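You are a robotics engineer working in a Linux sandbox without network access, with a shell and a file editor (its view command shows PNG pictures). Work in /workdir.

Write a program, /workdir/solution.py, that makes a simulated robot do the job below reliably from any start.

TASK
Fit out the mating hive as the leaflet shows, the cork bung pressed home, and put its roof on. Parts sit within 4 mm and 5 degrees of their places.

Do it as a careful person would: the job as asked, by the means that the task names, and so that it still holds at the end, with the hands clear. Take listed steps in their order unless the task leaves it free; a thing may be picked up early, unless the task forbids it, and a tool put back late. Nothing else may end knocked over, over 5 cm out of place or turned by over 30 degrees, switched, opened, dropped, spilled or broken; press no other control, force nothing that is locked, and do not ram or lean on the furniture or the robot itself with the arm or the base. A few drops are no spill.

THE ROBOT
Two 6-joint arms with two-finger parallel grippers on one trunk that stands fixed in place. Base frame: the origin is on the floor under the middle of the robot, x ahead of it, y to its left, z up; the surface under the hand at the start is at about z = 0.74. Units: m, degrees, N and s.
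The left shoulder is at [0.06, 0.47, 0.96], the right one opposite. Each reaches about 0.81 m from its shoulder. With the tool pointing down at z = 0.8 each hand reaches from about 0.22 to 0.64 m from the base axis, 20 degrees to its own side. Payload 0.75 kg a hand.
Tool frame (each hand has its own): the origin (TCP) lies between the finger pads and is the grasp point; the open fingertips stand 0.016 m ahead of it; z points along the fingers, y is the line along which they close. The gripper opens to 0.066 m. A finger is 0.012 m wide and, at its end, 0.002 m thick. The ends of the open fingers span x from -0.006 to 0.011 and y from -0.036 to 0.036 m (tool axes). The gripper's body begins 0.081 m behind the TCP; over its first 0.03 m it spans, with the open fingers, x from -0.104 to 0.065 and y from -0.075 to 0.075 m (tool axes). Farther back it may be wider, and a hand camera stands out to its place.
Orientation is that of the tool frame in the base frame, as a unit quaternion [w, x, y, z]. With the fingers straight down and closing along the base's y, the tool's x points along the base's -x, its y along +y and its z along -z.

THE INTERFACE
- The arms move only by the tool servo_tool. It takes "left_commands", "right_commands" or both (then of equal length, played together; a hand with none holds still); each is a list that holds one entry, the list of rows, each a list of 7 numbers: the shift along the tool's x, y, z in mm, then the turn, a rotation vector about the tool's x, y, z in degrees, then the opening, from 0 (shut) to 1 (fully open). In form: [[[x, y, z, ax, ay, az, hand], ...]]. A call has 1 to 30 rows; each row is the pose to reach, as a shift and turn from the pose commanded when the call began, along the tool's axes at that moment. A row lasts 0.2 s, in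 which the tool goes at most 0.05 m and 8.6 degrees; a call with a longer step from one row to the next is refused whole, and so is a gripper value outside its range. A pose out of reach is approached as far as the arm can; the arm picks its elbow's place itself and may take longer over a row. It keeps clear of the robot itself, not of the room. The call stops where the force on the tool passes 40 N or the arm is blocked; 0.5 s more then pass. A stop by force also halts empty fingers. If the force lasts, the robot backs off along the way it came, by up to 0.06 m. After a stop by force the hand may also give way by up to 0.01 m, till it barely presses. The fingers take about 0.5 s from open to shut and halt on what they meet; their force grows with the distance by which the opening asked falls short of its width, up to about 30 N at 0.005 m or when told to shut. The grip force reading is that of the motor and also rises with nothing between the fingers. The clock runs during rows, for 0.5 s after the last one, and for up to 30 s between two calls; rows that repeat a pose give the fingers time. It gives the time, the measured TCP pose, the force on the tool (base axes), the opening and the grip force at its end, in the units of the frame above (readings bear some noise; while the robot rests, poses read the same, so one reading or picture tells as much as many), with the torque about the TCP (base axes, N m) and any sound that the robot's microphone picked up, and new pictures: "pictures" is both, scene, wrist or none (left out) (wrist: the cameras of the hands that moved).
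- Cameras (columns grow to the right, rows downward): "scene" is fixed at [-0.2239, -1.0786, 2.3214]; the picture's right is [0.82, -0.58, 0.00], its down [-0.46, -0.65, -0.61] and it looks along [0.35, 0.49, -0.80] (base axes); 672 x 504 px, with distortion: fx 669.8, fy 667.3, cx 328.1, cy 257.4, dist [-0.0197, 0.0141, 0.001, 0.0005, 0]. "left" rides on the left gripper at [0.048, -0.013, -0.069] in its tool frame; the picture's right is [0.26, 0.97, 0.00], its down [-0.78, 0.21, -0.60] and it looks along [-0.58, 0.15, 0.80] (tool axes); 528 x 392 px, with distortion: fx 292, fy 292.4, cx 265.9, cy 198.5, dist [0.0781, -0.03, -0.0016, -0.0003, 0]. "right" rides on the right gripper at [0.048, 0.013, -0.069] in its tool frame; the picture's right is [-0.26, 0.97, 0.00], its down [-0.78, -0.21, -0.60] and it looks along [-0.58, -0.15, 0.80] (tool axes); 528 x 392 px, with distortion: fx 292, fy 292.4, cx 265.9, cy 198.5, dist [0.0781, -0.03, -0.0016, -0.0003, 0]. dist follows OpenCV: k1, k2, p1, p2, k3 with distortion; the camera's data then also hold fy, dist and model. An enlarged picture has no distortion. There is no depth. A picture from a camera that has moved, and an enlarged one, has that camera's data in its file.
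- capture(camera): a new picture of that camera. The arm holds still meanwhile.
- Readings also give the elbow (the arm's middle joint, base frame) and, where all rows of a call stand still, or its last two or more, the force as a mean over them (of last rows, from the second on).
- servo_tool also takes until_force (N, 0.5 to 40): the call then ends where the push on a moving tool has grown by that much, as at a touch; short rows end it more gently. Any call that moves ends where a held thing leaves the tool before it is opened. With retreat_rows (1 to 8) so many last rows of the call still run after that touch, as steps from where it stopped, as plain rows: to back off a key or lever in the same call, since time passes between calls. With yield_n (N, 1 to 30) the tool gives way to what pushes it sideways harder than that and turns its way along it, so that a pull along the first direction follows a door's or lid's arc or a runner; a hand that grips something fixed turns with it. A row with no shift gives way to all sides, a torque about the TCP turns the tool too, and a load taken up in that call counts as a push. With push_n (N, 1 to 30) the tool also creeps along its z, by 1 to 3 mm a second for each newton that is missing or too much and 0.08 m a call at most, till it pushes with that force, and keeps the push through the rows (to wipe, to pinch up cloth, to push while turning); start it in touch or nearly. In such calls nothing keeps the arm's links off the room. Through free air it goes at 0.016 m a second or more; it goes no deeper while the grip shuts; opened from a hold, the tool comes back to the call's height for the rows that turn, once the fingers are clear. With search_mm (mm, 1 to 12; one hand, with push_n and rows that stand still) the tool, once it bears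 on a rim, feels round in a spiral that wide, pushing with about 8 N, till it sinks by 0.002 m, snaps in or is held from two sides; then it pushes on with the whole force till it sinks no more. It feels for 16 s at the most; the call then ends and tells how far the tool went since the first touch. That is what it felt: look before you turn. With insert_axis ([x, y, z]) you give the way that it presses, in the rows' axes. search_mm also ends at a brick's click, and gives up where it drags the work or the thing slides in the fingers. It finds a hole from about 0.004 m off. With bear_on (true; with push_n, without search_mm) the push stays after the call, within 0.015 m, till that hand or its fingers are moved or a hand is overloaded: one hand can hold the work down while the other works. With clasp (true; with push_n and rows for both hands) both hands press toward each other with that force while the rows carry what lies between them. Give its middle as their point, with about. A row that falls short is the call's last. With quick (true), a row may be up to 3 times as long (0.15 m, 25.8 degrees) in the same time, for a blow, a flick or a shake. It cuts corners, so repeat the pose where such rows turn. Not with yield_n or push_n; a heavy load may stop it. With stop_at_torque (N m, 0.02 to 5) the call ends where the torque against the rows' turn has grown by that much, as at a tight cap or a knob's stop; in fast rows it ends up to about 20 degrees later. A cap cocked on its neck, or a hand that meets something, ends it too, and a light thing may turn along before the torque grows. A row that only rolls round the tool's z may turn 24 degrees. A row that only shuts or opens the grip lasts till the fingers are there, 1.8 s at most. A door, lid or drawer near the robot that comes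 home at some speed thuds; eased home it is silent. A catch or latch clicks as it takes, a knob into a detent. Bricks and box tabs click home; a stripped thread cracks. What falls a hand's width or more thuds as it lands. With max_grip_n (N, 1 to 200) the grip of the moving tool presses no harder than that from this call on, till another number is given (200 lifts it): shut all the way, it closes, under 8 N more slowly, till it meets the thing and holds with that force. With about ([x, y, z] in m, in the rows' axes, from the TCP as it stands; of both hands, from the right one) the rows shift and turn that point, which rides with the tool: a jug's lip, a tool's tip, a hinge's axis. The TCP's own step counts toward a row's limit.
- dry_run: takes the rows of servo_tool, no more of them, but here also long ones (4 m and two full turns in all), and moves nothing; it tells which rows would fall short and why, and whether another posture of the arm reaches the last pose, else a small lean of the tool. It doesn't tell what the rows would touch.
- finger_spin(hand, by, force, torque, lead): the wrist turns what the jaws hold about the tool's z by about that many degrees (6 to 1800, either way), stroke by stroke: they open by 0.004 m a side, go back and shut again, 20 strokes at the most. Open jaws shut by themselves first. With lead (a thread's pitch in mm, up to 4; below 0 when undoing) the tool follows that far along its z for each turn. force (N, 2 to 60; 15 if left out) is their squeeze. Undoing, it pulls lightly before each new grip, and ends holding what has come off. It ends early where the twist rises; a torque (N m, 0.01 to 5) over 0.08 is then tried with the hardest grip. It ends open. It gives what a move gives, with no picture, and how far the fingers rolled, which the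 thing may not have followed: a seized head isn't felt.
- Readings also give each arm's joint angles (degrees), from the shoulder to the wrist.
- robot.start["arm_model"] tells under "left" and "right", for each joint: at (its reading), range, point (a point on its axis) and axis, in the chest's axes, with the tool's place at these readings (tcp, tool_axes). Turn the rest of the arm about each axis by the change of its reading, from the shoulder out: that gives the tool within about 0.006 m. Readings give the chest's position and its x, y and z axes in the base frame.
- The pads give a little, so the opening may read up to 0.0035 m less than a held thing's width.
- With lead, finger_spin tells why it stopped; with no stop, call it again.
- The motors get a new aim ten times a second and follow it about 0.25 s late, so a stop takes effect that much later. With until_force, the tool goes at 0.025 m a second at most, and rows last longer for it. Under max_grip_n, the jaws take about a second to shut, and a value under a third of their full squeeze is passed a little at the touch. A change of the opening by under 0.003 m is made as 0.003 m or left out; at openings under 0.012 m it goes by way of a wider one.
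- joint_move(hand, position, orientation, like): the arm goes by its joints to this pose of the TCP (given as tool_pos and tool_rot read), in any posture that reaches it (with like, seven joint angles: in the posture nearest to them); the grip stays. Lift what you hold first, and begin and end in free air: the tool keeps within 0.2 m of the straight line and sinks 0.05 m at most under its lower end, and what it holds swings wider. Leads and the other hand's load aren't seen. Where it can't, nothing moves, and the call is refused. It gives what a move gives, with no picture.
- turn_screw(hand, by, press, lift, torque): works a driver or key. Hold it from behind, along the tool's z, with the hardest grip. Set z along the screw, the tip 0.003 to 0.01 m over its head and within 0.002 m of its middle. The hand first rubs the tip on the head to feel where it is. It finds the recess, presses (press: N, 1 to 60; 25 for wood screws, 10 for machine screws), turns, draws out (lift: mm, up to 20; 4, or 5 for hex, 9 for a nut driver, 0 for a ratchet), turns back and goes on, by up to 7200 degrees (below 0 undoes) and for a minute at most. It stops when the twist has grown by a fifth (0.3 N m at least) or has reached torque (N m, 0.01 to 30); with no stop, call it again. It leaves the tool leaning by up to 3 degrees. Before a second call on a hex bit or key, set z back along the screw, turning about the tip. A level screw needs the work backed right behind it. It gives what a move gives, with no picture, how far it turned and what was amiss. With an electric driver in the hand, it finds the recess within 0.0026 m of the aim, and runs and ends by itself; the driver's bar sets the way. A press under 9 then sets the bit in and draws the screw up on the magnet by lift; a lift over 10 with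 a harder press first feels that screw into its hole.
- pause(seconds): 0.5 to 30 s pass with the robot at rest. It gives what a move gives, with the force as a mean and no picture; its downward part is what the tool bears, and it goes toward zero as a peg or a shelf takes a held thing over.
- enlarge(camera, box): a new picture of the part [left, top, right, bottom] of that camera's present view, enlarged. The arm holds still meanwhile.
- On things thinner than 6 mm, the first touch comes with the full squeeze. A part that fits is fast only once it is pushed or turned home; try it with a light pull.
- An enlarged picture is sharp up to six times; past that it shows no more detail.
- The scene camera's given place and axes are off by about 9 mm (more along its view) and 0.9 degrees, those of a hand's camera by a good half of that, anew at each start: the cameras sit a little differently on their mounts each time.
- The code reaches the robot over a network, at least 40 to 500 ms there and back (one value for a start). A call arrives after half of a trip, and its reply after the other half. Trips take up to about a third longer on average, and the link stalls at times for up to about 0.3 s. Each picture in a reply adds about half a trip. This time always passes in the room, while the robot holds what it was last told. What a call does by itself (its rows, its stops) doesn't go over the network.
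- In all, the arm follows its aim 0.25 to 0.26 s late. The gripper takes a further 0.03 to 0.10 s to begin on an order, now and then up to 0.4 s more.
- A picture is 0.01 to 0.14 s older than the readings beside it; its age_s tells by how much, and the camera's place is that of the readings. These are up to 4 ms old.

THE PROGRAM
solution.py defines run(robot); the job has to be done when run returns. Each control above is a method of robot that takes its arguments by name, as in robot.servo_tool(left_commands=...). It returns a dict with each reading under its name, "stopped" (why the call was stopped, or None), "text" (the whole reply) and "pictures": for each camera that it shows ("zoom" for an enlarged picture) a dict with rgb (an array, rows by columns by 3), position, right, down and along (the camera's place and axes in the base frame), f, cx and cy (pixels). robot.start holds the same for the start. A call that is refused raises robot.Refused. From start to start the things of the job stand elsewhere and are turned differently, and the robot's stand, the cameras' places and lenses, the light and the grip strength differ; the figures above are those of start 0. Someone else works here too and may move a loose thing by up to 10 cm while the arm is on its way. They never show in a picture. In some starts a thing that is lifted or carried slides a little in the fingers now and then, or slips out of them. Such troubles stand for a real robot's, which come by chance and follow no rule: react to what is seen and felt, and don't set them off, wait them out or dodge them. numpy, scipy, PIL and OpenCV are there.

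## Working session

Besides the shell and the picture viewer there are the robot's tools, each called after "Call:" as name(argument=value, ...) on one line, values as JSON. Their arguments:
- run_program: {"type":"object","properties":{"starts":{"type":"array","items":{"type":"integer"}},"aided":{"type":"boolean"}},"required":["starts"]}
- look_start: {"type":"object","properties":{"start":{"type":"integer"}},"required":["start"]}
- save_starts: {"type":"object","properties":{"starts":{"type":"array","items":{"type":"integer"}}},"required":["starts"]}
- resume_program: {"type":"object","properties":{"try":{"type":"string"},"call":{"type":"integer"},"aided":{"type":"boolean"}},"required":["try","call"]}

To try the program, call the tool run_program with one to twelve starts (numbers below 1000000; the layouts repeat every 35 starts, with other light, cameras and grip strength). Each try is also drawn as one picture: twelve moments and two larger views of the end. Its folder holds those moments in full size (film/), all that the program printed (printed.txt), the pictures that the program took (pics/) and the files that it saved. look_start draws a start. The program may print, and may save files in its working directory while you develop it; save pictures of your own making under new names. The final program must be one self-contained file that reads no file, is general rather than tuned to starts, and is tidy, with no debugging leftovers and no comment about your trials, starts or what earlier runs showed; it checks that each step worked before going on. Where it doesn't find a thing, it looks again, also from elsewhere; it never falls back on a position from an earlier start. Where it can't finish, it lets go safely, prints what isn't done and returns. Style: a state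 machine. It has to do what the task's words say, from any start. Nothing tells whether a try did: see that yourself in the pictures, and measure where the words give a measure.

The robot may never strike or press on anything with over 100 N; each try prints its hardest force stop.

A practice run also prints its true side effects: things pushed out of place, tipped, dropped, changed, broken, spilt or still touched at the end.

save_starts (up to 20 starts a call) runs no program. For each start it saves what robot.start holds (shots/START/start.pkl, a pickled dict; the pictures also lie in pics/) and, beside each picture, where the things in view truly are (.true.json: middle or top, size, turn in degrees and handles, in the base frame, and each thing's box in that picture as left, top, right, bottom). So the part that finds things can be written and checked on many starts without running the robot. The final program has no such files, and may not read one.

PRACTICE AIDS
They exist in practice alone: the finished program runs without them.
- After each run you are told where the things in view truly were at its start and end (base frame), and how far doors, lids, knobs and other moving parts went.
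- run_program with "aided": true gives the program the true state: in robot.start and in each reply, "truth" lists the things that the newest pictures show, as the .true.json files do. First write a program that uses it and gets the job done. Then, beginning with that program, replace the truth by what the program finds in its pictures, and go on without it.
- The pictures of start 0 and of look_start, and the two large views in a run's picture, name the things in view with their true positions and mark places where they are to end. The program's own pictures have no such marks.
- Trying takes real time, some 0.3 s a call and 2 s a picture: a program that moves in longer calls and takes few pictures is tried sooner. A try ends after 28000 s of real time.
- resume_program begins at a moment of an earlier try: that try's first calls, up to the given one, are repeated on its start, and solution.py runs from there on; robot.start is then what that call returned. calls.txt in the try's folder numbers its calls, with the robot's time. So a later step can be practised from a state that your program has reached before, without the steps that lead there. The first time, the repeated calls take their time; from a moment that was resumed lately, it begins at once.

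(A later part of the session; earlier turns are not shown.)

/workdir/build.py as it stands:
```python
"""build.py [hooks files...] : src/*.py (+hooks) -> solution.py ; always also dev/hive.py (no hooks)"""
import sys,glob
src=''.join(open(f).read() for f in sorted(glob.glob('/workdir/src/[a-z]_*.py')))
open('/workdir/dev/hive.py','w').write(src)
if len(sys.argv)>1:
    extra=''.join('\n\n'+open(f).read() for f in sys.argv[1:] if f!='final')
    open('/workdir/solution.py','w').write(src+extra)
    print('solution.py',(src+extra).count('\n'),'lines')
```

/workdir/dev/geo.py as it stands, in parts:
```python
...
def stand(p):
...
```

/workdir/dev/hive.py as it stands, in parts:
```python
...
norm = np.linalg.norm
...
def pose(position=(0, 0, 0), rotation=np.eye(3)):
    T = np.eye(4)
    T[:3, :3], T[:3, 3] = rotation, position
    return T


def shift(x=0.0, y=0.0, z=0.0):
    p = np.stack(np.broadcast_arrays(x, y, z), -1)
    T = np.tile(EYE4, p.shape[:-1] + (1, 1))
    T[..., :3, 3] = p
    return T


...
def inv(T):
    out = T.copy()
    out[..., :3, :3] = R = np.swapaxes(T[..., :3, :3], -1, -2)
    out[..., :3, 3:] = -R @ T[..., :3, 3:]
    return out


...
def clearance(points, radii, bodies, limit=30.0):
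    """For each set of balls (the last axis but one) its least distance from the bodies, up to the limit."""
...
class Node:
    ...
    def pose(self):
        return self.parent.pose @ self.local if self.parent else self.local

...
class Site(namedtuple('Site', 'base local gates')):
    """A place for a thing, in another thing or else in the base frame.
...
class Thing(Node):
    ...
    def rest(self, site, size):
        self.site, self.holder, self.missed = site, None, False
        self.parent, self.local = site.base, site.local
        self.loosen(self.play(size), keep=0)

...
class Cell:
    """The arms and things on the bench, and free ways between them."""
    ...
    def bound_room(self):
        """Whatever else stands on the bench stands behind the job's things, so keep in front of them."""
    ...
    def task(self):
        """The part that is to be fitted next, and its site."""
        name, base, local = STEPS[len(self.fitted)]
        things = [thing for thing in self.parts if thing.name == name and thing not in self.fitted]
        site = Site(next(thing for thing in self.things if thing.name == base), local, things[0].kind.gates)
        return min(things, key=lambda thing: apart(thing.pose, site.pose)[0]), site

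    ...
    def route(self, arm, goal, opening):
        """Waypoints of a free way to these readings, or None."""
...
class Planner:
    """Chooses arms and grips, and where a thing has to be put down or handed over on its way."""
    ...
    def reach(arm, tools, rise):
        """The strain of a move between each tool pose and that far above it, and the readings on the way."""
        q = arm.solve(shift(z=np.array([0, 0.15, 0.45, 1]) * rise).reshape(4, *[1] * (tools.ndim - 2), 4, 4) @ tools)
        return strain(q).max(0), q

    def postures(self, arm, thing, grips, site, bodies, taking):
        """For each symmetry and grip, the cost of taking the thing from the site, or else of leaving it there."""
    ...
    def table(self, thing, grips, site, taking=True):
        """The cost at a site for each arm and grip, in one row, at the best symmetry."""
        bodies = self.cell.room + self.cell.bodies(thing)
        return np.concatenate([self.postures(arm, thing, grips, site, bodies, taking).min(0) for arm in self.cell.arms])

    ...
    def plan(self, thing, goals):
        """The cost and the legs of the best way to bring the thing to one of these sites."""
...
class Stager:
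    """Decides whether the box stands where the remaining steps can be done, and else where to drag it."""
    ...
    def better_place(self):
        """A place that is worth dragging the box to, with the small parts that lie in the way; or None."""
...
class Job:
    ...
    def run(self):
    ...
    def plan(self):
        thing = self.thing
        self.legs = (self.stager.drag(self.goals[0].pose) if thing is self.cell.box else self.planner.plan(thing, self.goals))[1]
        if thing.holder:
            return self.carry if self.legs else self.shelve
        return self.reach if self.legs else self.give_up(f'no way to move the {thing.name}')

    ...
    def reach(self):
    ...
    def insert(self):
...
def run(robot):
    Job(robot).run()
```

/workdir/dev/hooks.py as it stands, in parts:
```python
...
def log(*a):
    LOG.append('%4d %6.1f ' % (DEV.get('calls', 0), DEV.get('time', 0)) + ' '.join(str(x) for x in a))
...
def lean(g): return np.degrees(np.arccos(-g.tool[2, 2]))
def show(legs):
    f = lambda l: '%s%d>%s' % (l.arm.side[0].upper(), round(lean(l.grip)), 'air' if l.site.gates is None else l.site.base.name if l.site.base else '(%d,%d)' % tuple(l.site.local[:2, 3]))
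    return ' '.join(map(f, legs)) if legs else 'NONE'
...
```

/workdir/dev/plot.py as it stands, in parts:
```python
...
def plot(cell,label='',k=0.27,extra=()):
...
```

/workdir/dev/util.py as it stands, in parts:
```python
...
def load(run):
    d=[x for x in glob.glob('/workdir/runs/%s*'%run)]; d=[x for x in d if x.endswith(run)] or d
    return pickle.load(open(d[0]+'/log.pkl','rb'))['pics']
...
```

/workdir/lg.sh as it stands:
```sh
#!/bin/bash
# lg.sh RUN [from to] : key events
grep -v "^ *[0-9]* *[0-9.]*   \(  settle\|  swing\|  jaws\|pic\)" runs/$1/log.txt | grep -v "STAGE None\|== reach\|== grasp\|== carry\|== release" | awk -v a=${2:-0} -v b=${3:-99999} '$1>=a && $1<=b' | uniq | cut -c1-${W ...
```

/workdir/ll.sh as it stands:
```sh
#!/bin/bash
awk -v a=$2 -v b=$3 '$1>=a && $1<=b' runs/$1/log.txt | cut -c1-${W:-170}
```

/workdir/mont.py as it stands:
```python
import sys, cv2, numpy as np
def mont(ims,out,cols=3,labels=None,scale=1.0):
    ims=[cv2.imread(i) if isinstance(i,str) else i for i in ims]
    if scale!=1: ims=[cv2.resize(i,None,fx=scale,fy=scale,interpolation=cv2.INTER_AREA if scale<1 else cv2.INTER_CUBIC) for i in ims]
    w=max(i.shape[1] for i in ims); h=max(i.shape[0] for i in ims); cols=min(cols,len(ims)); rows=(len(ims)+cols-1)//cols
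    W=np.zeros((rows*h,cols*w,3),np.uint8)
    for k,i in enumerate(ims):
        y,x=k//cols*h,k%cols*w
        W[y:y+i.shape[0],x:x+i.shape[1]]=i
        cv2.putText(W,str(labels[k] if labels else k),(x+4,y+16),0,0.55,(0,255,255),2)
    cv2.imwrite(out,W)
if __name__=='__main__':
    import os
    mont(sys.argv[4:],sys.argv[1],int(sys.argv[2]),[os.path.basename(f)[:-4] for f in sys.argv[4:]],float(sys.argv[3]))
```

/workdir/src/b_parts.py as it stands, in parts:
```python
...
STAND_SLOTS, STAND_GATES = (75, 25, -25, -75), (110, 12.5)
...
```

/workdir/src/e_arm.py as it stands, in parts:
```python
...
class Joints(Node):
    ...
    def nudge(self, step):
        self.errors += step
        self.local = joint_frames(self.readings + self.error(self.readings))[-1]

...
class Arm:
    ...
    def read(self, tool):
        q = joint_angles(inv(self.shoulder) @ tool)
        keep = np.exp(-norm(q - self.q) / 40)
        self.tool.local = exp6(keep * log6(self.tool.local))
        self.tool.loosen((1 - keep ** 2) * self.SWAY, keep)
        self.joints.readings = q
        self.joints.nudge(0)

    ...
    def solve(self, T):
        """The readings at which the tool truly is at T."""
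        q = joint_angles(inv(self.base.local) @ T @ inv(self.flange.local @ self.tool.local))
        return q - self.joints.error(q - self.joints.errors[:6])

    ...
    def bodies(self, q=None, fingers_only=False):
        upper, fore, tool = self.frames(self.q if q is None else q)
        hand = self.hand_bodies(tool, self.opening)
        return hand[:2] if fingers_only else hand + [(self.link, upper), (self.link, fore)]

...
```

```bash
cd /workdir; ./lg.sh 015_start74 | tail -32; cat dev/study6.py dev/study7.py; cat dev/plot.py | head -40
```

```text
   5    7.3 FOUND roof [ 638.  -411.1  740. ] vs truth [11.  -5.1  0. ] tilt 0/0
   5    7.3 look_down [ 520 -620  440    0    0] missing [box, stand, crown board, block, feeder, slide, cage, float, float, cork] (13.8s)
   7   26.9 calibrate left True ['0.76/2', '0.76/2', '0.76/4'] [-1.8  1.2  3.  -0.2  0.1  0.3] 
   9   26.9 FOUND stand [452.3 154.8 740. ] vs truth [ 5.3 -8.3  0.3] tilt 0/0
  10   26.9 FOUND crown board [491.8 452.5 739.6] vs truth [ -1.2 -10.5  -0.5] tilt 0/0
  10   26.9 look_down [520 400 440   0   0] missing [box, block, feeder, slide, cage, float, float, cork] (15.1s)
  13   45.4 FOUND box [389.3 -92.3 739.9] vs truth [-28.3 -10.9   0.3] tilt 0/0
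  14   45.4 FOUND feeder [558.9 -53.  740. ] vs truth [-26.1 -14.   -0. ] tilt 0/0
  14   45.4 look_down [520 130 440   0   0] missing [block, slide, cage, float, float, cork] (14.1s)
  17   62.6 FOUND block [ 406.  -457.6  740.1] vs truth [ 1.  -2.6  0.6] tilt 0/0
  18   62.6 FOUND slide [ 362.3 -372.5  743. ] vs truth [ 0.1 -3.7  0.9] tilt 71/70
  19   62.6 FOUND float [ 469.3 -282.1  740.1] vs truth [-1.7 -1.1  0.1] tilt 0/0
  19   62.6 look_down [ 520 -370  440    0    0] missing [cage, float, cork] (10.0s)
  22   75.7 FOUND cage [ 329.4 -234.6  740. ] vs truth [-1.6 -2.5  0.5] tilt 0/0
  23   75.7 FOUND float [ 392.1 -244.7  740. ] vs truth [-0.9 -1.6  0. ] tilt 0/0
  23   75.7 look_down [ 520 -120  440    0    0] missing [cork] (5.3s)
  25   85.8 look_down [ 400. -620.  340.   25.    0.] missing [cork] 
  28   97.8 look_down [400. 400. 340.  25.   0.] missing [cork] 
  30  102.2 look_down [400. 130. 340.  25.   0.] missing [cork] 
  32  106.9 look_down [ 400. -370.  340.   25.    0.] missing [cork] 
  34  111.3 look_down [ 400. -120.  340.   25.    0.] missing [cork] 
  37  122.2 look_down [ 620.  -620.   380.   -25.     0.1] missing [cork] 
  41  135.6 look_down [620.  400.  380.  -25.    0.1] missing [cork] 
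  43  139.9 look_down [620.  130.  380.  -25.    0.1] missing [cork] 
  45  144.8 look_down [ 620.  -370.   380.   -25.     0.1] missing [cork] 
  49  157.0 FOUND cork [ 677.4 -170.8  740. ] vs truth [-2.6 -1.8 -0.2] tilt 0/0
  49  157.0 look_down [ 620.  -120.   380.   -25.     0.1] missing [] (2.2s)
  52  162.0 FOUND stand [441.7 160.4 740. ] vs truth [-5.7 -2.6  0.2] tilt 0/0
  52  162.0 look_down [441.4 162.3 440.    0.    0. ] missing [] (7.3s)
  53  162.0 PLAN feeder inf NONE (2.5s)
  53  162.0 == give_up feeder no way to move the feeder 
  53  162.0 == finish feeder 
from plot import *
s,k=int(sys.argv[1]),int(sys.argv[2])
cell=make(s); P=Planner(cell); S=Stager(cell,P)
for i in range(k): t,site=cell.task(); t.rest(site,1); cell.fitted.append(t)
_e=S.effort; _d=S.drag
def eff(place,ig=(),limit=np.inf):
    r=_e(place,ig,limit); print('  effort',place[:2,3],[t.name for t in ig],'%.0f'%r,'limit %.0f'%limit); return r
def dr(place):
    r=_d(place); print('  drag',place[:2,3],'%.1f'%r[0]); return r
S.effort=eff; S.drag=dr
t=time.time(); print(S.better_place(), time.time()-t)
from plot import *
s,k=int(sys.argv[1]),int(sys.argv[2])
cell=make(s); P=Planner(cell); S=Stager(cell,P)
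for i in range(k): t,site=cell.task(); t.rest(site,1); cell.fitted.append(t)
t,site=cell.task(); print(t.name,t.pose[:3,3],cell.box.pose[:3,3])
for arm in cell.arms:
  for gi,g in enumerate(t.kind.grips):
    tools=t.pose@t.kind.symmetry@g.tool
    cost,q=P.reach(arm,tools,45)
    for si in np.flatnonzero(np.isfinite(cost)):
        balls=arm.balls(q[:,si],min(g.width+9,66))
        gaps={n:clearance(*balls,b,20.).min() for n,b in [('room',cell.room)]+[(x.name,[(x.shape,x.pose)]) for x in cell.things if x.known]}
        w=min(gaps,key=gaps.get)
        if gaps[w]>-25: print(arm.side,gi,'lean %.0f'%lean(g),'dir',(-tools[si,:2,2]).round(2),'strain %.1f'%cost[si],q[0,si].round(0),{n:round(v,1) for n,v in gaps.items() if v<4})
from fake import *
def plot(cell,label='',k=0.27,extra=()):
    im=np.full((int(620*k),int(1500*k),3),255,np.uint8)
    px=lambda p:np.c_[(650-p[:,1])*k,(820-p[:,0])*k].astype(np.int32)
    col={'box':(0,160,0),'stand':(120,160,200),'block':(60,90,140),'feeder':(200,200,200),'float':(0,140,255),'slide':(0,220,220),'crown board':(150,190,230),'cork':(0,0,255),'cage':(255,0,255),'roof':(150,110,90),'frame':(0,90,160),'excluder':(0,0,180)}
    for y in(470,-470):
        for r in(600,700): cv2.circle(im,tuple(px(np.array([[60,y]]))[0].tolist()),int(r*k),(225,225,225),1)
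    for t in cell.things:
        if t.known: cv2.fillConvexPoly(im,cv2.convexHull(px(apply(t.pose,t.shape.corners))),col[t.name])
    f=px(apply(cell.box.pose,[(-45,-85,0),(67,0,0)])); cv2.circle(im,tuple(f[0].tolist()),3,(0,255,255),-1); cv2.circle(im,tuple(f[1].tolist()),3,(255,255,255),-1)
    for T in extra: cv2.polylines(im,[cv2.convexHull(px(apply(T,cell.box.shape.corners)))],True,(0,0,0),1)
    cv2.putText(im,label,(3,14),0,.5,(0,0,0),1); im[:,-1]=0; im[-1]=0
    return im
if __name__=='__main__':
    ims=[plot(make(s),str(s)) for s in range(20)]
    cv2.imwrite('/workdir/pics/a.png',np.vstack([np.hstack(ims[i:i+4]) for i in range(0,20,4)]))
```

```bash
cd /workdir; cat dev/util.py; cat > dev/replay.py <<'EOF'
from plot import *
def replay(run,call,fitted=0):
    """A cell as it was believed at a call of an earlier run"""
    n=int(run.split('start')[-1]); D=pickle.load(open(f'/workdir/runs/{run}/log.pkl','rb'))
    fit=[f for p in D['pics'] if p['call']<=call for f in p['fits']][-1]
    robot=types.SimpleNamespace(start=pickle.load(open(f'/workdir/shots/{n%35 if n%35<20 else 0}/start.pkl','rb')))
    cell=Cell(robot)
    for name,T in fit['others']+[(fit['name'],fit['C']@fit['after'])]:
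        t=next(x for x in cell.things if x.name==name and not x.known); t.rest(Site(None,T,()),1)
    for t in cell.things:
        if t.name in('frame','excluder') and t.known and norm((inv(cell.stand.pose)@t.pose)[:2,3])<85: t.rest(Site(cell.stand,inv(cell.stand.pose)@t.pose,STAND_GATES),1)
    for arm,(q,o,T) in zip(cell.arms,fit['arms']):
        arm.joints.readings=q; arm.joints.nudge(0); arm.opening=o
    cell.bound_room()
    for i in range(fitted):
        t,site=cell.task(); t.rest(site,1); cell.fitted.append(t)
    return cell
if __name__=='__main__':
    cell=replay(sys.argv[1],int(sys.argv[2]),int(sys.argv[3])); P=Planner(cell); S=Stager(cell,P)
    print([(t.name,t.pose[:2,3].round()) for t in cell.things if t.known and not t.bases], cell.backs)
    _e=S.effort; _d=S.drag
    def eff(place,ig=(),limit=np.inf):
        r=_e(place,ig,limit); print('  effort',place[:2,3],[t.name for t in ig],'%.0f'%r,'limit %.0f'%limit); return r
    def dr(place):
        r=_d(place); print('  drag',place[:2,3],'%.1f'%r[0]); return r
    S.effort=eff; S.drag=dr
    t=time.time(); print(S.better_place(), time.time()-t)
    cv2.imwrite('/workdir/pics/a.png',plot(cell,'',0.6))
EOF
python3 build.py; cd dev; python3 replay.py 015_start74 53 0
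```

```text
import sys,pickle,time; sys.path[:0]=['/workdir','/workdir/dev']
from hive import *
from mont import mont
np.set_printoptions(precision=2,suppress=True,linewidth=170)
NAMES={'hive box':'box','frame stand':'stand','syrup feeder':'feeder','feeder float':'float','entrance slide':'slide','crown board':'crown board','queen cage':'cage','hive roof':'roof','cork bung':'cork','slotted block':'block','comb frame':'frame','queen excluder':'excluder'}
def draw(view,shape,M,bodies=(),im=None,col=(0,255,0),k=1):
    if im is None: im=cv2.resize(np.ascontiguousarray(view.rgb[...,::-1]).astype(np.uint8),None,fx=k,fy=k,interpolation=cv2.INTER_CUBIC)
    idx=view.samples(shape,M,bodies)
    for u,v in (view.pixels(apply(M,shape.points[idx]))+.5)*k-.5: cv2.circle(im,(int(u*16),int(v*16)),12,col,-1,cv2.LINE_AA,4)
    return im
exec(open('/workdir/dev/truth.py').read())
import glob
def load(run):
    d=[x for x in glob.glob('/workdir/runs/%s*'%run)]; d=[x for x in d if x.endswith(run)] or d
    return pickle.load(open(d[0]+'/log.pkl','rb'))['pics']
def view_of(p): return View(cv2.imdecode(p['jpg'],1)[...,::-1].copy(),p['focal'],p['centre'])
def crop(im,k,u,v,w,h): return im[int(v*k):int((v+h)*k),int(u*k):int((u+w)*k)]
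[('box', array([413., -84.])), ('block', array([ 404., -460.])), ('feeder', array([581., -41.])), ('float', array([ 468., -286.])), ('float', array([ 390., -247.])), ('slide', array([ 360., -375.])), ('crown board', array([486., 461.])), ('cork', array([ 677., -171.])), ('cage', array([ 328., -237.])), ('roof', array([ 626., -409.]))] [np.float64(579.3255185921429), np.float64(744.3105680529289)]
  effort [413.46 -84.34] [] 418 limit inf
  drag [400. -40.] 1.1
  effort [400. -40.] [] 401 limit 395
  drag [400.  20.] 1.6
  effort [400.  20.] [] 405 limit 395
  drag [400.  80.] 1.8
  effort [400.  80.] [] 411 limit 395
  drag [ 400. -140.] 0.6
  effort [ 400. -140.] ['float', 'cage'] 400 limit 384
  drag [ 400. -200.] 0.8
  effort [ 400. -200.] ['float', 'float', 'cage'] 341 limit 378
  drag [ 420. -260.] 0.6
  effort [ 420. -260.] ['float', 'float', 'slide', 'cage'] 334 limit 335
(array([[   1.,   -0.,   -0.,  420.],
       [   0.,    1.,    0., -260.],
       [   0.,   -0.,    1.,  740.],
       [   0.,    0.,    0.,    1.]]), [<hive.Thing object at 0x7f6d2371a190>, <hive.Thing object at 0x7f6d2374d370>, <hive.Thing object at 0x7f6d23f87f20>, <hive.Thing object at 0x7f6d23268130>]) 19.190297842025757
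```

```bash
cd /workdir/dev; python3 - <<'EOF'
s=open('replay.py').read()
s=s.replace("""    for t in cell.things:
        if t.name in('frame','excluder') and t.known""","""    for f in [f for p in D['pics'] if p['call']<=call for f in p['fits']][::-1]:
        for name in {n for n,_ in f['others']}:
            if not any(x.known for x in cell.things if x.name==name):
                for x,(_,T) in zip([x for x in cell.things if x.name==name],[o for o in f['others'] if o[0]==name]): x.rest(Site(None,T,()),1)
    for t in cell.things:
        if t.name in('frame','excluder') and t.known""")
open('replay.py','w').write(s)
EOF
python3 replay.py 015_start74 53 0
```

```text
[('box', array([413., -84.])), ('stand', array([442., 162.])), ('block', array([ 404., -460.])), ('feeder', array([581., -41.])), ('float', array([ 468., -286.])), ('float', array([ 390., -247.])), ('slide', array([ 360., -375.])), ('crown board', array([486., 461.])), ('cork', array([ 677., -171.])), ('cage', array([ 328., -237.])), ('roof', array([ 626., -409.]))] [np.float64(579.3255185921429), np.float64(744.3105680529289)]
  effort [413.46 -84.34] [] 110 limit inf
  drag [400. -40.] 1.1
  effort [400. -40.] [] 94 limit 87
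  drag [ 400. -140.] 0.6
  effort [ 400. -140.] ['float', 'cage'] 80 limit 75
  drag [ 400. -200.] 0.8
  effort [ 400. -200.] ['float', 'float', 'cage'] 47 limit 69
  drag [ 420. -260.] 0.6
  effort [ 420. -260.] ['float', 'float', 'slide', 'cage'] 40 limit 42
(array([[   1.,   -0.,   -0.,  420.],
       [   0.,    1.,    0., -260.],
       [   0.,   -0.,    1.,  740.],
       [   0.,    0.,    0.,    1.]]), [<hive.Thing object at 0x7ff3f8c822c0>, <hive.Thing object at 0x7ff3f8cbd370>, <hive.Thing object at 0x7ff3ff18bf20>, <hive.Thing object at 0x7ff3f875c050>]) 15.4892258644104
```

```bash
cd /workdir; ./ll.sh 015_start74 49 53 | cut -c1-200; cd dev; cat > /tmp/x.py <<'EOF'
import sys; sys.path.insert(0,'/workdir/dev')
from replay import *
cell=replay('015_start74',53); P=Planner(cell); S=Stager(cell,P)
import hive
t,site=cell.task()
print(P.table(t,t.kind.grips,t.whereabouts).round(1))
for arm in cell.arms:
  for gi,g in enumerate(t.kind.grips):
    tools=t.pose@t.kind.symmetry@g.tool
    cost,q=P.reach(arm,tools,45)
    for si in np.flatnonzero(np.isfinite(cost)):
        balls=arm.balls(q[:,si],min(g.width+9,66))
        gaps={n:clearance(*balls,b,20.).min() for n,b in [('room',cell.room)]+[(x.name,[(x.shape,x.pose)]) for x in cell.things if x.known]}
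        w=min(gaps,key=gaps.get)
        if gaps[w]>-25: print(arm.side,gi,'lean %.0f'%lean(g),'dir',(-tools[si,:2,2]).round(2),'strain %.1f'%cost[si],q[0,si].round(0),{n:round(v,1) for n,v in gaps.items() if v<4})
cv2.imwrite('/workdir/pics/a.png',plot(cell,'',0.6))
EOF
python3 /tmp/x.py
```

```text
  49  157.0   pic 30 right try cork 0.67 0.61 [ 677.  -170.5  753.2]
  49  157.0 FOUND cork [ 677.4 -170.8  740. ] vs truth [-2.6 -1.8 -0.2] tilt 0/0
  49  157.0 look_down [ 620.  -120.   380.   -25.     0.1] missing [] (2.2s)
  50  162.0     swing left off [ 0.  -0.   0.1 -0.4 -0.   0.4] 
  51  162.0   pic 31 left box True 0.62/5 0.62/2 len 2202 moved [-0.3  1.6 -1.5  0.1 -0.  -0.1] vs truth [-3.7 -3.2  0.1] tilt 0/0
  51  162.0   pic 31 left block None len 0 moved [0. 0. 0. 0. 0. 0.] 
  51  162.0   pic 31 left feeder True 0.53/0 0.53/0 len 693 moved [-0.1 -0.2 -0.1  0.   0.  -0. ] vs truth [-4.  -1.7 -0.2] tilt 0/0
  51  162.0   pic 31 left crown board True 0.67/1 0.69/0 len 1118 moved [ 0.3  0.4  0.2 -0.  -0.   0. ] vs truth [-7.1 -2.  -0.3] tilt 0/0
  51  162.0   pic 31 left roof None len 0 moved [0. 0. 0. 0. 0. 0.] vs truth [-1.3 -2.9 -0.1] tilt 0/0
  52  162.0   pic 32 left try stand 0.88 0.71 [441.4 160.3 802.1]
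  52  162.0 FOUND stand [441.7 160.4 740. ] vs truth [-5.7 -2.6  0.2] tilt 0/0
  52  162.0 look_down [441.4 162.3 440.    0.    0. ] missing [] (7.3s)
  53  162.0 STAGE None (9.9s)
  53  162.0 PLAN feeder inf NONE (2.5s)
  53  162.0 == give_up feeder no way to move the feeder 
  53  162.0 == finish feeder 
[inf inf inf inf inf inf inf inf inf inf inf inf inf inf inf inf inf inf inf inf inf inf inf inf inf inf inf inf inf inf inf inf inf inf inf inf inf inf inf inf inf inf
 inf inf inf inf inf inf inf inf inf inf inf inf inf inf inf inf inf inf inf inf inf inf inf inf inf inf inf inf inf inf]
right 2 lean 35 dir [-0.57 -0.02] strain 1.7 [ 47.  65.  41. -31.  52.  60.] {'box': np.float64(-23.2), 'feeder': np.float64(3.8)}
right 15 lean 35 dir [-0.57 -0.02] strain 1.7 [ 47.  65.  41. -31.  52.  60.] {'box': np.float64(-23.2), 'feeder': np.float64(3.8)}
```

View /workdir/pics/a.png

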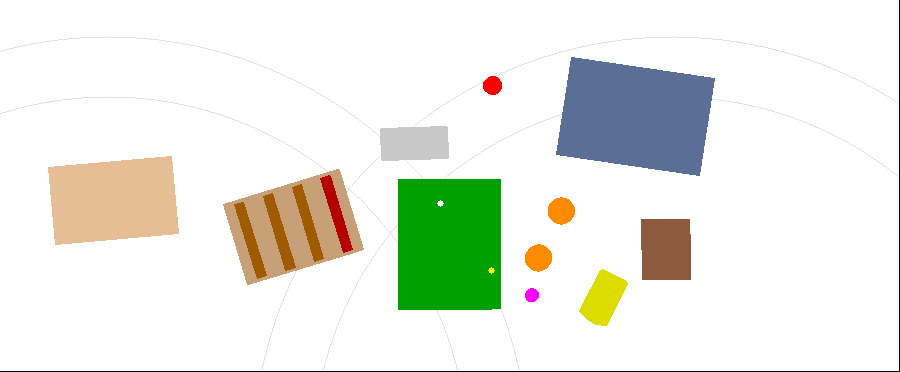

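```bash
cd /workdir/dev; python3 - <<'EOF'
import pickle
s=pickle.load(open('/workdir/shots/4/start.pkl','rb'))
m=s['arm_model']['right']
for k,v in m.items(): print(k,v)
EOF
cat study3.py
```

```text
at [52.12, 17.83, 0.0, 72.41, 0.02, 90.49, 52.01]
range [[-175.0, 175.0], [-104.0, 70.0], [0.0, 0.0], [2.0, 178.0], [-175.0, 175.0], [-105.0, 126.0], [-175.0, 175.0]]
point [[0.06, -0.47, -0.0481], [0.06, -0.47, 0.0], [0.06, -0.47, 0.0], [0.1512, -0.3527, 0.2673], [0.274, -0.1949, 0.2665], [0.3354, -0.116, 0.2661], [0.3346, -0.117, 0.1614]]
axis [[0.0, 0.0, 1.0], [-0.7893, 0.614, 0.0], [0.0, 0.0, 0.0], [-0.7893, 0.614, 0.0], [0.614, 0.7893, -0.0042], [-0.7893, 0.614, 0.0003], [-0.0081, -0.0099, -0.9999]]
slides [False, False, False, False, False, False, False]
tcp [0.3339, -0.1179, 0.0664]
tool_axes [[-1.0, -0.0011, 0.0073], [-0.0012, 1.0, -0.0099], [-0.0073, -0.0099, -0.9999]]
from fake import *
import time
for s in map(int,sys.argv[1:]):
    cell=make(s); P=Planner(cell); S=Stager(cell,P); b=S.better_place(); B=cell.box.pose
    out='%2d box (%d,%d) %4d'%(s,B[0,3],B[1,3],np.degrees(np.arctan2(B[1,0],B[0,0])))
    if b:
        out+=' -> (%d,%d) %s'%(b[0][0,3],b[0][1,3],[t.name for t in b[1]])
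        res=[(cell.box.shape,T) for T in S.track(b[0])]
        for t in b[1]:
            c,legs=P.plan(t,P.free_spots(t,res)); out+=' [%.0f %s]'%(c,show(legs))
            if legs: t.rest(legs[-1].site,1)
        cell.box.local=b[0]
    print(out); out='     '
    while len(cell.fitted)<12:
        t,site=cell.task(); c,legs=P.plan(t,[site]); out+=' | %s %.0f %s'%(t.name[:4],c,show(legs).replace('>box','').replace('>feeder','').replace('>crown board','')); t.rest(site,1); cell.fitted.append(t)
    print(out,flush=True)
```

```bash
cd /workdir/dev; cat > /tmp/x.py <<'EOF'
import sys; sys.path.insert(0,'/workdir/dev')
from replay import *
cell=replay('015_start73',626,10); P=Planner(cell); S=Stager(cell,P)
t,site=cell.task(); c,legs=P.plan(t,[site]); print(t.name,t.pose[:3,3],c,show(legs),cell.backs)
arm,grip,_=legs[0]
cost=P.postures(arm,t,[grip],t.whereabouts,cell.room+cell.bodies(t),True)[:,0]
T=t.pose@t.kind.symmetry[cost.argmin()]@grip.tool
for h in (0,20,45,60,95,155):
  q=arm.solve(shift(z=h)@T)
  for o in (31,66):
    balls=arm.balls(q,o)
    gaps={n:clearance(*balls,b,30.).min() for n,b in [('room%d'%i,[r]) for i,r in enumerate(cell.room)]+[(x.name,[(x.shape,x.pose)]) for x in cell.things if x.known]+[('other',arm.other.bodies())]}
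    print(h,o,q.round(),{n:round(float(v),1) for n,v in gaps.items() if v<25})
print(cell.route(arm,arm.solve(shift(z=45)@T),66))
cv2.imwrite('/workdir/pics/a.png',plot(cell,'',0.6))
EOF
python3 /tmp/x.py; cd ..; ./lg.sh 015_start73 600 630 | head -20
```

```text
cage [ 640.5  -105.14  740.02] 5.697660719982557 R70>crown board [570.0, np.float64(764.4312305364207)]
0 31 [  21.   59.   69.  107.   40. -128.] {'room0': 20.6, 'box': 10.7, 'feeder': 24.2, 'cage': 4.3}
0 66 [  21.   59.   69.  107.   40. -128.] {'room0': 20.6, 'box': -0.5, 'feeder': 16.5, 'crown board': 19.2, 'cage': 21.7}
20 31 [  21.   57.   70.  105.   39. -125.] {'box': 10.8, 'feeder': 24.3, 'crown board': 17.0, 'cage': 8.1}
20 66 [  21.   57.   70.  105.   39. -125.] {'box': -0.5, 'feeder': 16.5, 'crown board': 6.1, 'cage': 21.6}
45 31 [  21.   54.   71.  102.   39. -122.] {'box': 11.8, 'crown board': 15.8}
45 66 [  21.   54.   71.  102.   39. -122.] {'box': 0.3, 'feeder': 17.4, 'crown board': 5.3}
60 31 [  21.   52.   72.  100.   38. -120.] {'box': 16.5, 'crown board': 16.3}
60 66 [  21.   52.   72.  100.   38. -120.] {'box': 1.0, 'feeder': 18.6, 'crown board': 5.7}
95 31 [  21.   48.   72.   96.   38. -114.] {'crown board': 24.5}
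95 66 [  21.   48.   72.   96.   38. -114.] {'box': 21.9, 'crown board': 19.7}
155 31 [  21.   42.   70.   86.   38. -102.] {}
155 66 [  21.   42.   70.   86.   38. -102.] {}
[[  44.06   44.78   37.98   -6.71   86.98   26.28]
 [ -25.43   45.88   36.04   33.08   51.95  -60.47]
 [  21.32   53.55   71.48  102.16   38.7  -121.91]
 [  21.32   53.55   71.48  102.16   38.7  -121.91]]
 603 1128.8   in hand [ 0.6 -0.   0.7 -0.3 -0.3  0.1] 
 606 1145.4 == insert cork 
 617 1159.9   lower -1.0 height 1.6 at [ 0.4  0.5  1.5 -0.  -0.3  0.1] 
 618 1163.6 TEXT heard: snap
 618 1163.6   push 12 at [ 0.7  0.7 -1.4  0.1 -0.6  0.2] force [3.3, 5.5, 14.0] 
 619 1163.6   gate 6.0 True height -0.7 at [ 0.5  0.6 -0.8  0.1 -0.4  0.2] (2.6s)
 625 1171.7 RELEASED cork off [ 0.1  0.4  0.4 -0.2 -0.1  0.1] TRUE [-0.5 -0.4  0.9] tilt 0 yaw -46 (2.3s)
 625 1171.7 PLAN cage 5.7 R70>crown board 
 626 1185.0 == recover cage Stuck('no free way for the right arm')
 627 1189.7 PLAN cage 5.7 R70>crown board 
 627 1189.7 == recover cage Stuck('no free way for the right arm')
 627 1189.7 PLAN cage 5.7 R70>crown board 
 627 1189.7 == recover cage Stuck('no free way for the right arm')
 627 1189.7 PLAN cage 5.7 R70>crown board 
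 627 1189.7 == recover cage Stuck('no free way for the right arm')
 627 1189.7 PLAN cage 5.7 R70>crown board 
 627 1189.7 == recover cage Stuck('no free way for the right arm')
 627 1189.7 PLAN cage 5.7 R70>crown board 
 627 1189.7 == recover cage Stuck('no free way for the right arm')
 627 1189.7 PLAN cage 5.7 R70>crown board 
```

```bash
cd /workdir; ls runs | sed 's/_start.*//' | uniq -c | tr '\n' ' '; grep -l "STOPPED" runs/*/log.txt | while read f; do echo $f; grep "STOPPED" $f | head -4 | cut -c1-200; done; ./sm.py 015 81 77 71| cut -c1-400
```

```text
      1 002       1 003       1 004       1 006       3 007       2 008       3 009       2 010       1 011      12 012       6 013      12 015 runs/013_start10/log.txt
 662 1031.0 STOPPED servo_tool stopped in row 1 (right hand): the force on the tool passed its limit at 40 N (the readings are from after the stop); the commanded pose is now the measured one
runs/015_start81/log.txt
 921 1748.3 STOPPED servo_tool stopped in row 5 (right hand): the held thing left the tool; the commanded pose is now the measured one
 934 1769.6 STOPPED servo_tool stopped in row 6 (right hand): the held thing left the tool; the commanded pose is now the measured one
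71: feed floa floa slid box excl <266 R frame Stuck('no free way for the left arm')> fram fram fram slid@472(2.6,1d|1.3) slid crow crow cork cage roof@694(3.2,0d|6.3) roof@746(3.3,0d|6.2) roof@798(3.4,0d|6.3) x12 <1255 G roof the roof does not get to its place>
77: feed floa box floa excl fram fram fram slid slid crow@431(0.6,0d|2.8) crow*3 cork cage roof@622(3.3,0d|6.6) roof@673(3.4,0d|6.5) roof@713(2.6,0d|6.3)
81: feed cork cage box feed floa@195(2.3,0d|2.5) floa excl fram fram fram slid slid slid <666 R crown board Stuck('the crown board does not go in')*7> crow crow cork cage roof@824(2.9,0d|6.3) roof@907(2.7,0d|6.3) [921 STOPPED servo_tool stopped in row 5 (right hand): the held] [921 TEXT stopped in row 5 (right hand): the held thing left th] <921 R roof Stopped('stopped in row 5 (right hand): the h
```

```bash
cd /workdir; ./ll.sh 015_start81 912 945 | cut -c1-150; grep -h "in hand" runs/015_*/log.txt runs/013_*/log.txt | awk '{gsub(/[\[\]]/," "); m=0; for(i=5;i<=10;i++){a=($i<0?-$i:$i); if(a>m)m=a}; if(m>2.5) print}' | head -30
```

```text
 914 1737.9     settle right miss 0.7 
 918 1743.6     settle right miss 1.0 
 919 1744.8     jaws right 0 -> 15.7 force 32.7 
 921 1748.3 STOPPED servo_tool stopped in row 5 (right hand): the held thing left the tool; the commanded pose is now the measured one
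 921 1748.3 TEXT stopped in row 5 (right hand): the held thing left the tool; the commanded pose is now the measured one
 921 1748.3 == recover roof Stopped('stopped in row 5 (right hand): the held thing left the tool; the commanded pose is now the measured one')
 921 1748.3 == seek roof 
 922 1751.7     swing left off [-0.3 -0.2 -0.1  0.5 -0.2 -0.4] 
 923 1751.7   pic 278 left box True 0.68/2 0.69/0 len 559 moved [ 0.7 -0.4  0.2 -0.  -0.1 -0. ] vs truth [-2.5 -3.8  0.4] tilt 0/0
 923 1751.7   pic 278 left roof True 0.74/0 0.74/0 len 1840 moved [ 0.5  0.5 -0.1 -0.1  0.1 -0.1] vs truth [-1.4 -3.3 -3.2] tilt 0/0
 923 1751.7 PLAN roof 0.0 R0>box 
 923 1751.7 STAGE None 
 923 1751.7 PLAN roof 0.0 R0>box 
 923 1751.7 == reach roof 
 924 1755.1     swing right off [ 0.1 -0.1  0.7  0.1 -0.2 -0.2] 
 925 1755.1   pic 279 right box None len 0 moved [0. 0. 0. 0. 0. 0.] vs truth [-2.5 -3.8  0.4] tilt 0/0
 925 1755.1   pic 279 right roof True 0.78/2 0.78/0 len 616 moved [ 0.   0.6 -0.2  0.1  0.2  0. ] vs truth [-1.4 -3.1 -3.3] tilt 0/0
 925 1755.1 == grasp roof 
 927 1757.5   pic 280 right roof True 0.77/2 0.77/0 len 524 moved [-0.4 -0.   0.3  0.  -0.  -0. ] vs truth [-1.5 -3.1 -3.2] tilt 0/0
 927 1757.5     settle right miss 1.3 
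 931 1764.0     settle right miss 0.9 
 932 1765.7     jaws right 0 -> 15.7 force 33.4 
 934 1769.6 STOPPED servo_tool stopped in row 6 (right hand): the held thing left the tool; the commanded pose is now the measured one
 934 1769.6 TEXT stopped in row 6 (right hand): the held thing left the tool; the commanded pose is now the measured one
 934 1769.6 == recover roof Stopped('stopped in row 6 (right hand): the held thing left the tool; the commanded pose is now the measured one')
 934 1769.6 == seek roof 
 935 1771.6     swing left off [-0.1 -0.5  0.3 -0.  -0.1  0.1] 
 936 1771.6   pic 281 left box True 0.69/1 0.69/1 len 567 moved [ 0.  -0.  -0.1  0.   0.  -0. ] vs truth [-2.5 -3.8  0.4] tilt 0/0
 936 1771.6   pic 281 left roof True 0.74/0 0.74/0 len 1856 moved [ 1.1 -0.3  0.1 -0.  -0.1  0.6] vs truth [-1.4 -4.1 -3.1] tilt 0/0
 936 1771.6 PLAN roof 0.0 R0>box 
 936 1771.6 STAGE None 
 936 1771.6 PLAN roof 0.0 R0>box 
 936 1771.6 == reach roof 
 937 1775.0     swing right off [ 0.1  0.3  0.2  0.2 -0.3 -0.2] 
 938 1775.0   pic 282 right box None len 0 moved [0. 0. 0. 0. 0. 0.] vs truth [-2.5 -3.8  0.4] tilt 0/0
 938 1775.0   pic 282 right roof True 0.79/1 0.78/0 len 620 moved [-0.   0.5 -0.1  0.1  0.1  0. ] vs truth [-1.5 -4.  -3.1] tilt 0/0
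 938 1775.0 == grasp roof 
 940 1777.5   pic 283 right roof True 0.76/1 0.75/0 len 504 moved [-0.2 -0.   0.1  0.  -0.1 -0.1] vs truth [-1.5 -4.  -3.1] tilt 0/0
 942 1780.9     settle right miss 1.0 
 945 1785.3     settle right miss 0.7 
 193  620.0   in hand   0.4 -0.8 -1.3  2.2  6.  -1.1  
  85  220.6   in hand  -2.8 -0.1  4.1 -0.3  2.6  0.   
 255  481.0   in hand  -3.2 -0.6  5.8 -1.  -0.1 -0.1  
 537  919.2   in hand  -1.6 -0.   2.7 -0.1  1.4  0.   
 574  976.9   in hand  -3.  -0.5  4.8 -1.4  1.3 -0.2  
 620 1227.5   in hand   0.3  0.1 -4.6  3.4 -0.2  0.7  
 181  317.3   in hand  -4.5  2.9  2.9  1.  -0.4  0.5  
 282  489.6   in hand   1.1  0.5 -3.4 -0.4  1.7 -0.1  
 414  664.0   in hand  -6.8  1.3  0.9 -0.9  4.5 -1.4  
 606  945.2   in hand   -0.9   1.6  -0.7 -10.5   0.8   0.4  
 516  985.0   in hand  -2.6  0.  11.  -2.1  0.6  1.8  
 520 1008.1   in hand  -2.4  0.1 10.7 -2.   0.7  1.5  
 530 1028.3   in hand   2.9  0.1 -0.7 -0.3  0.6 -0.2  
  24   32.9   in hand   0.9 -3.   1.3 -1.6 -0.  -0.4  
  83  125.4   in hand   1.8 -2.1 -3.4  0.6  0.5  0.1  
 158  253.9   in hand   2.6 -2.9 -1.5 -1.1 -2.1 -0.2  
 464  660.0   in hand    5.6  -3.3  -4.4  -7.7 -19.7  -3.7  
```

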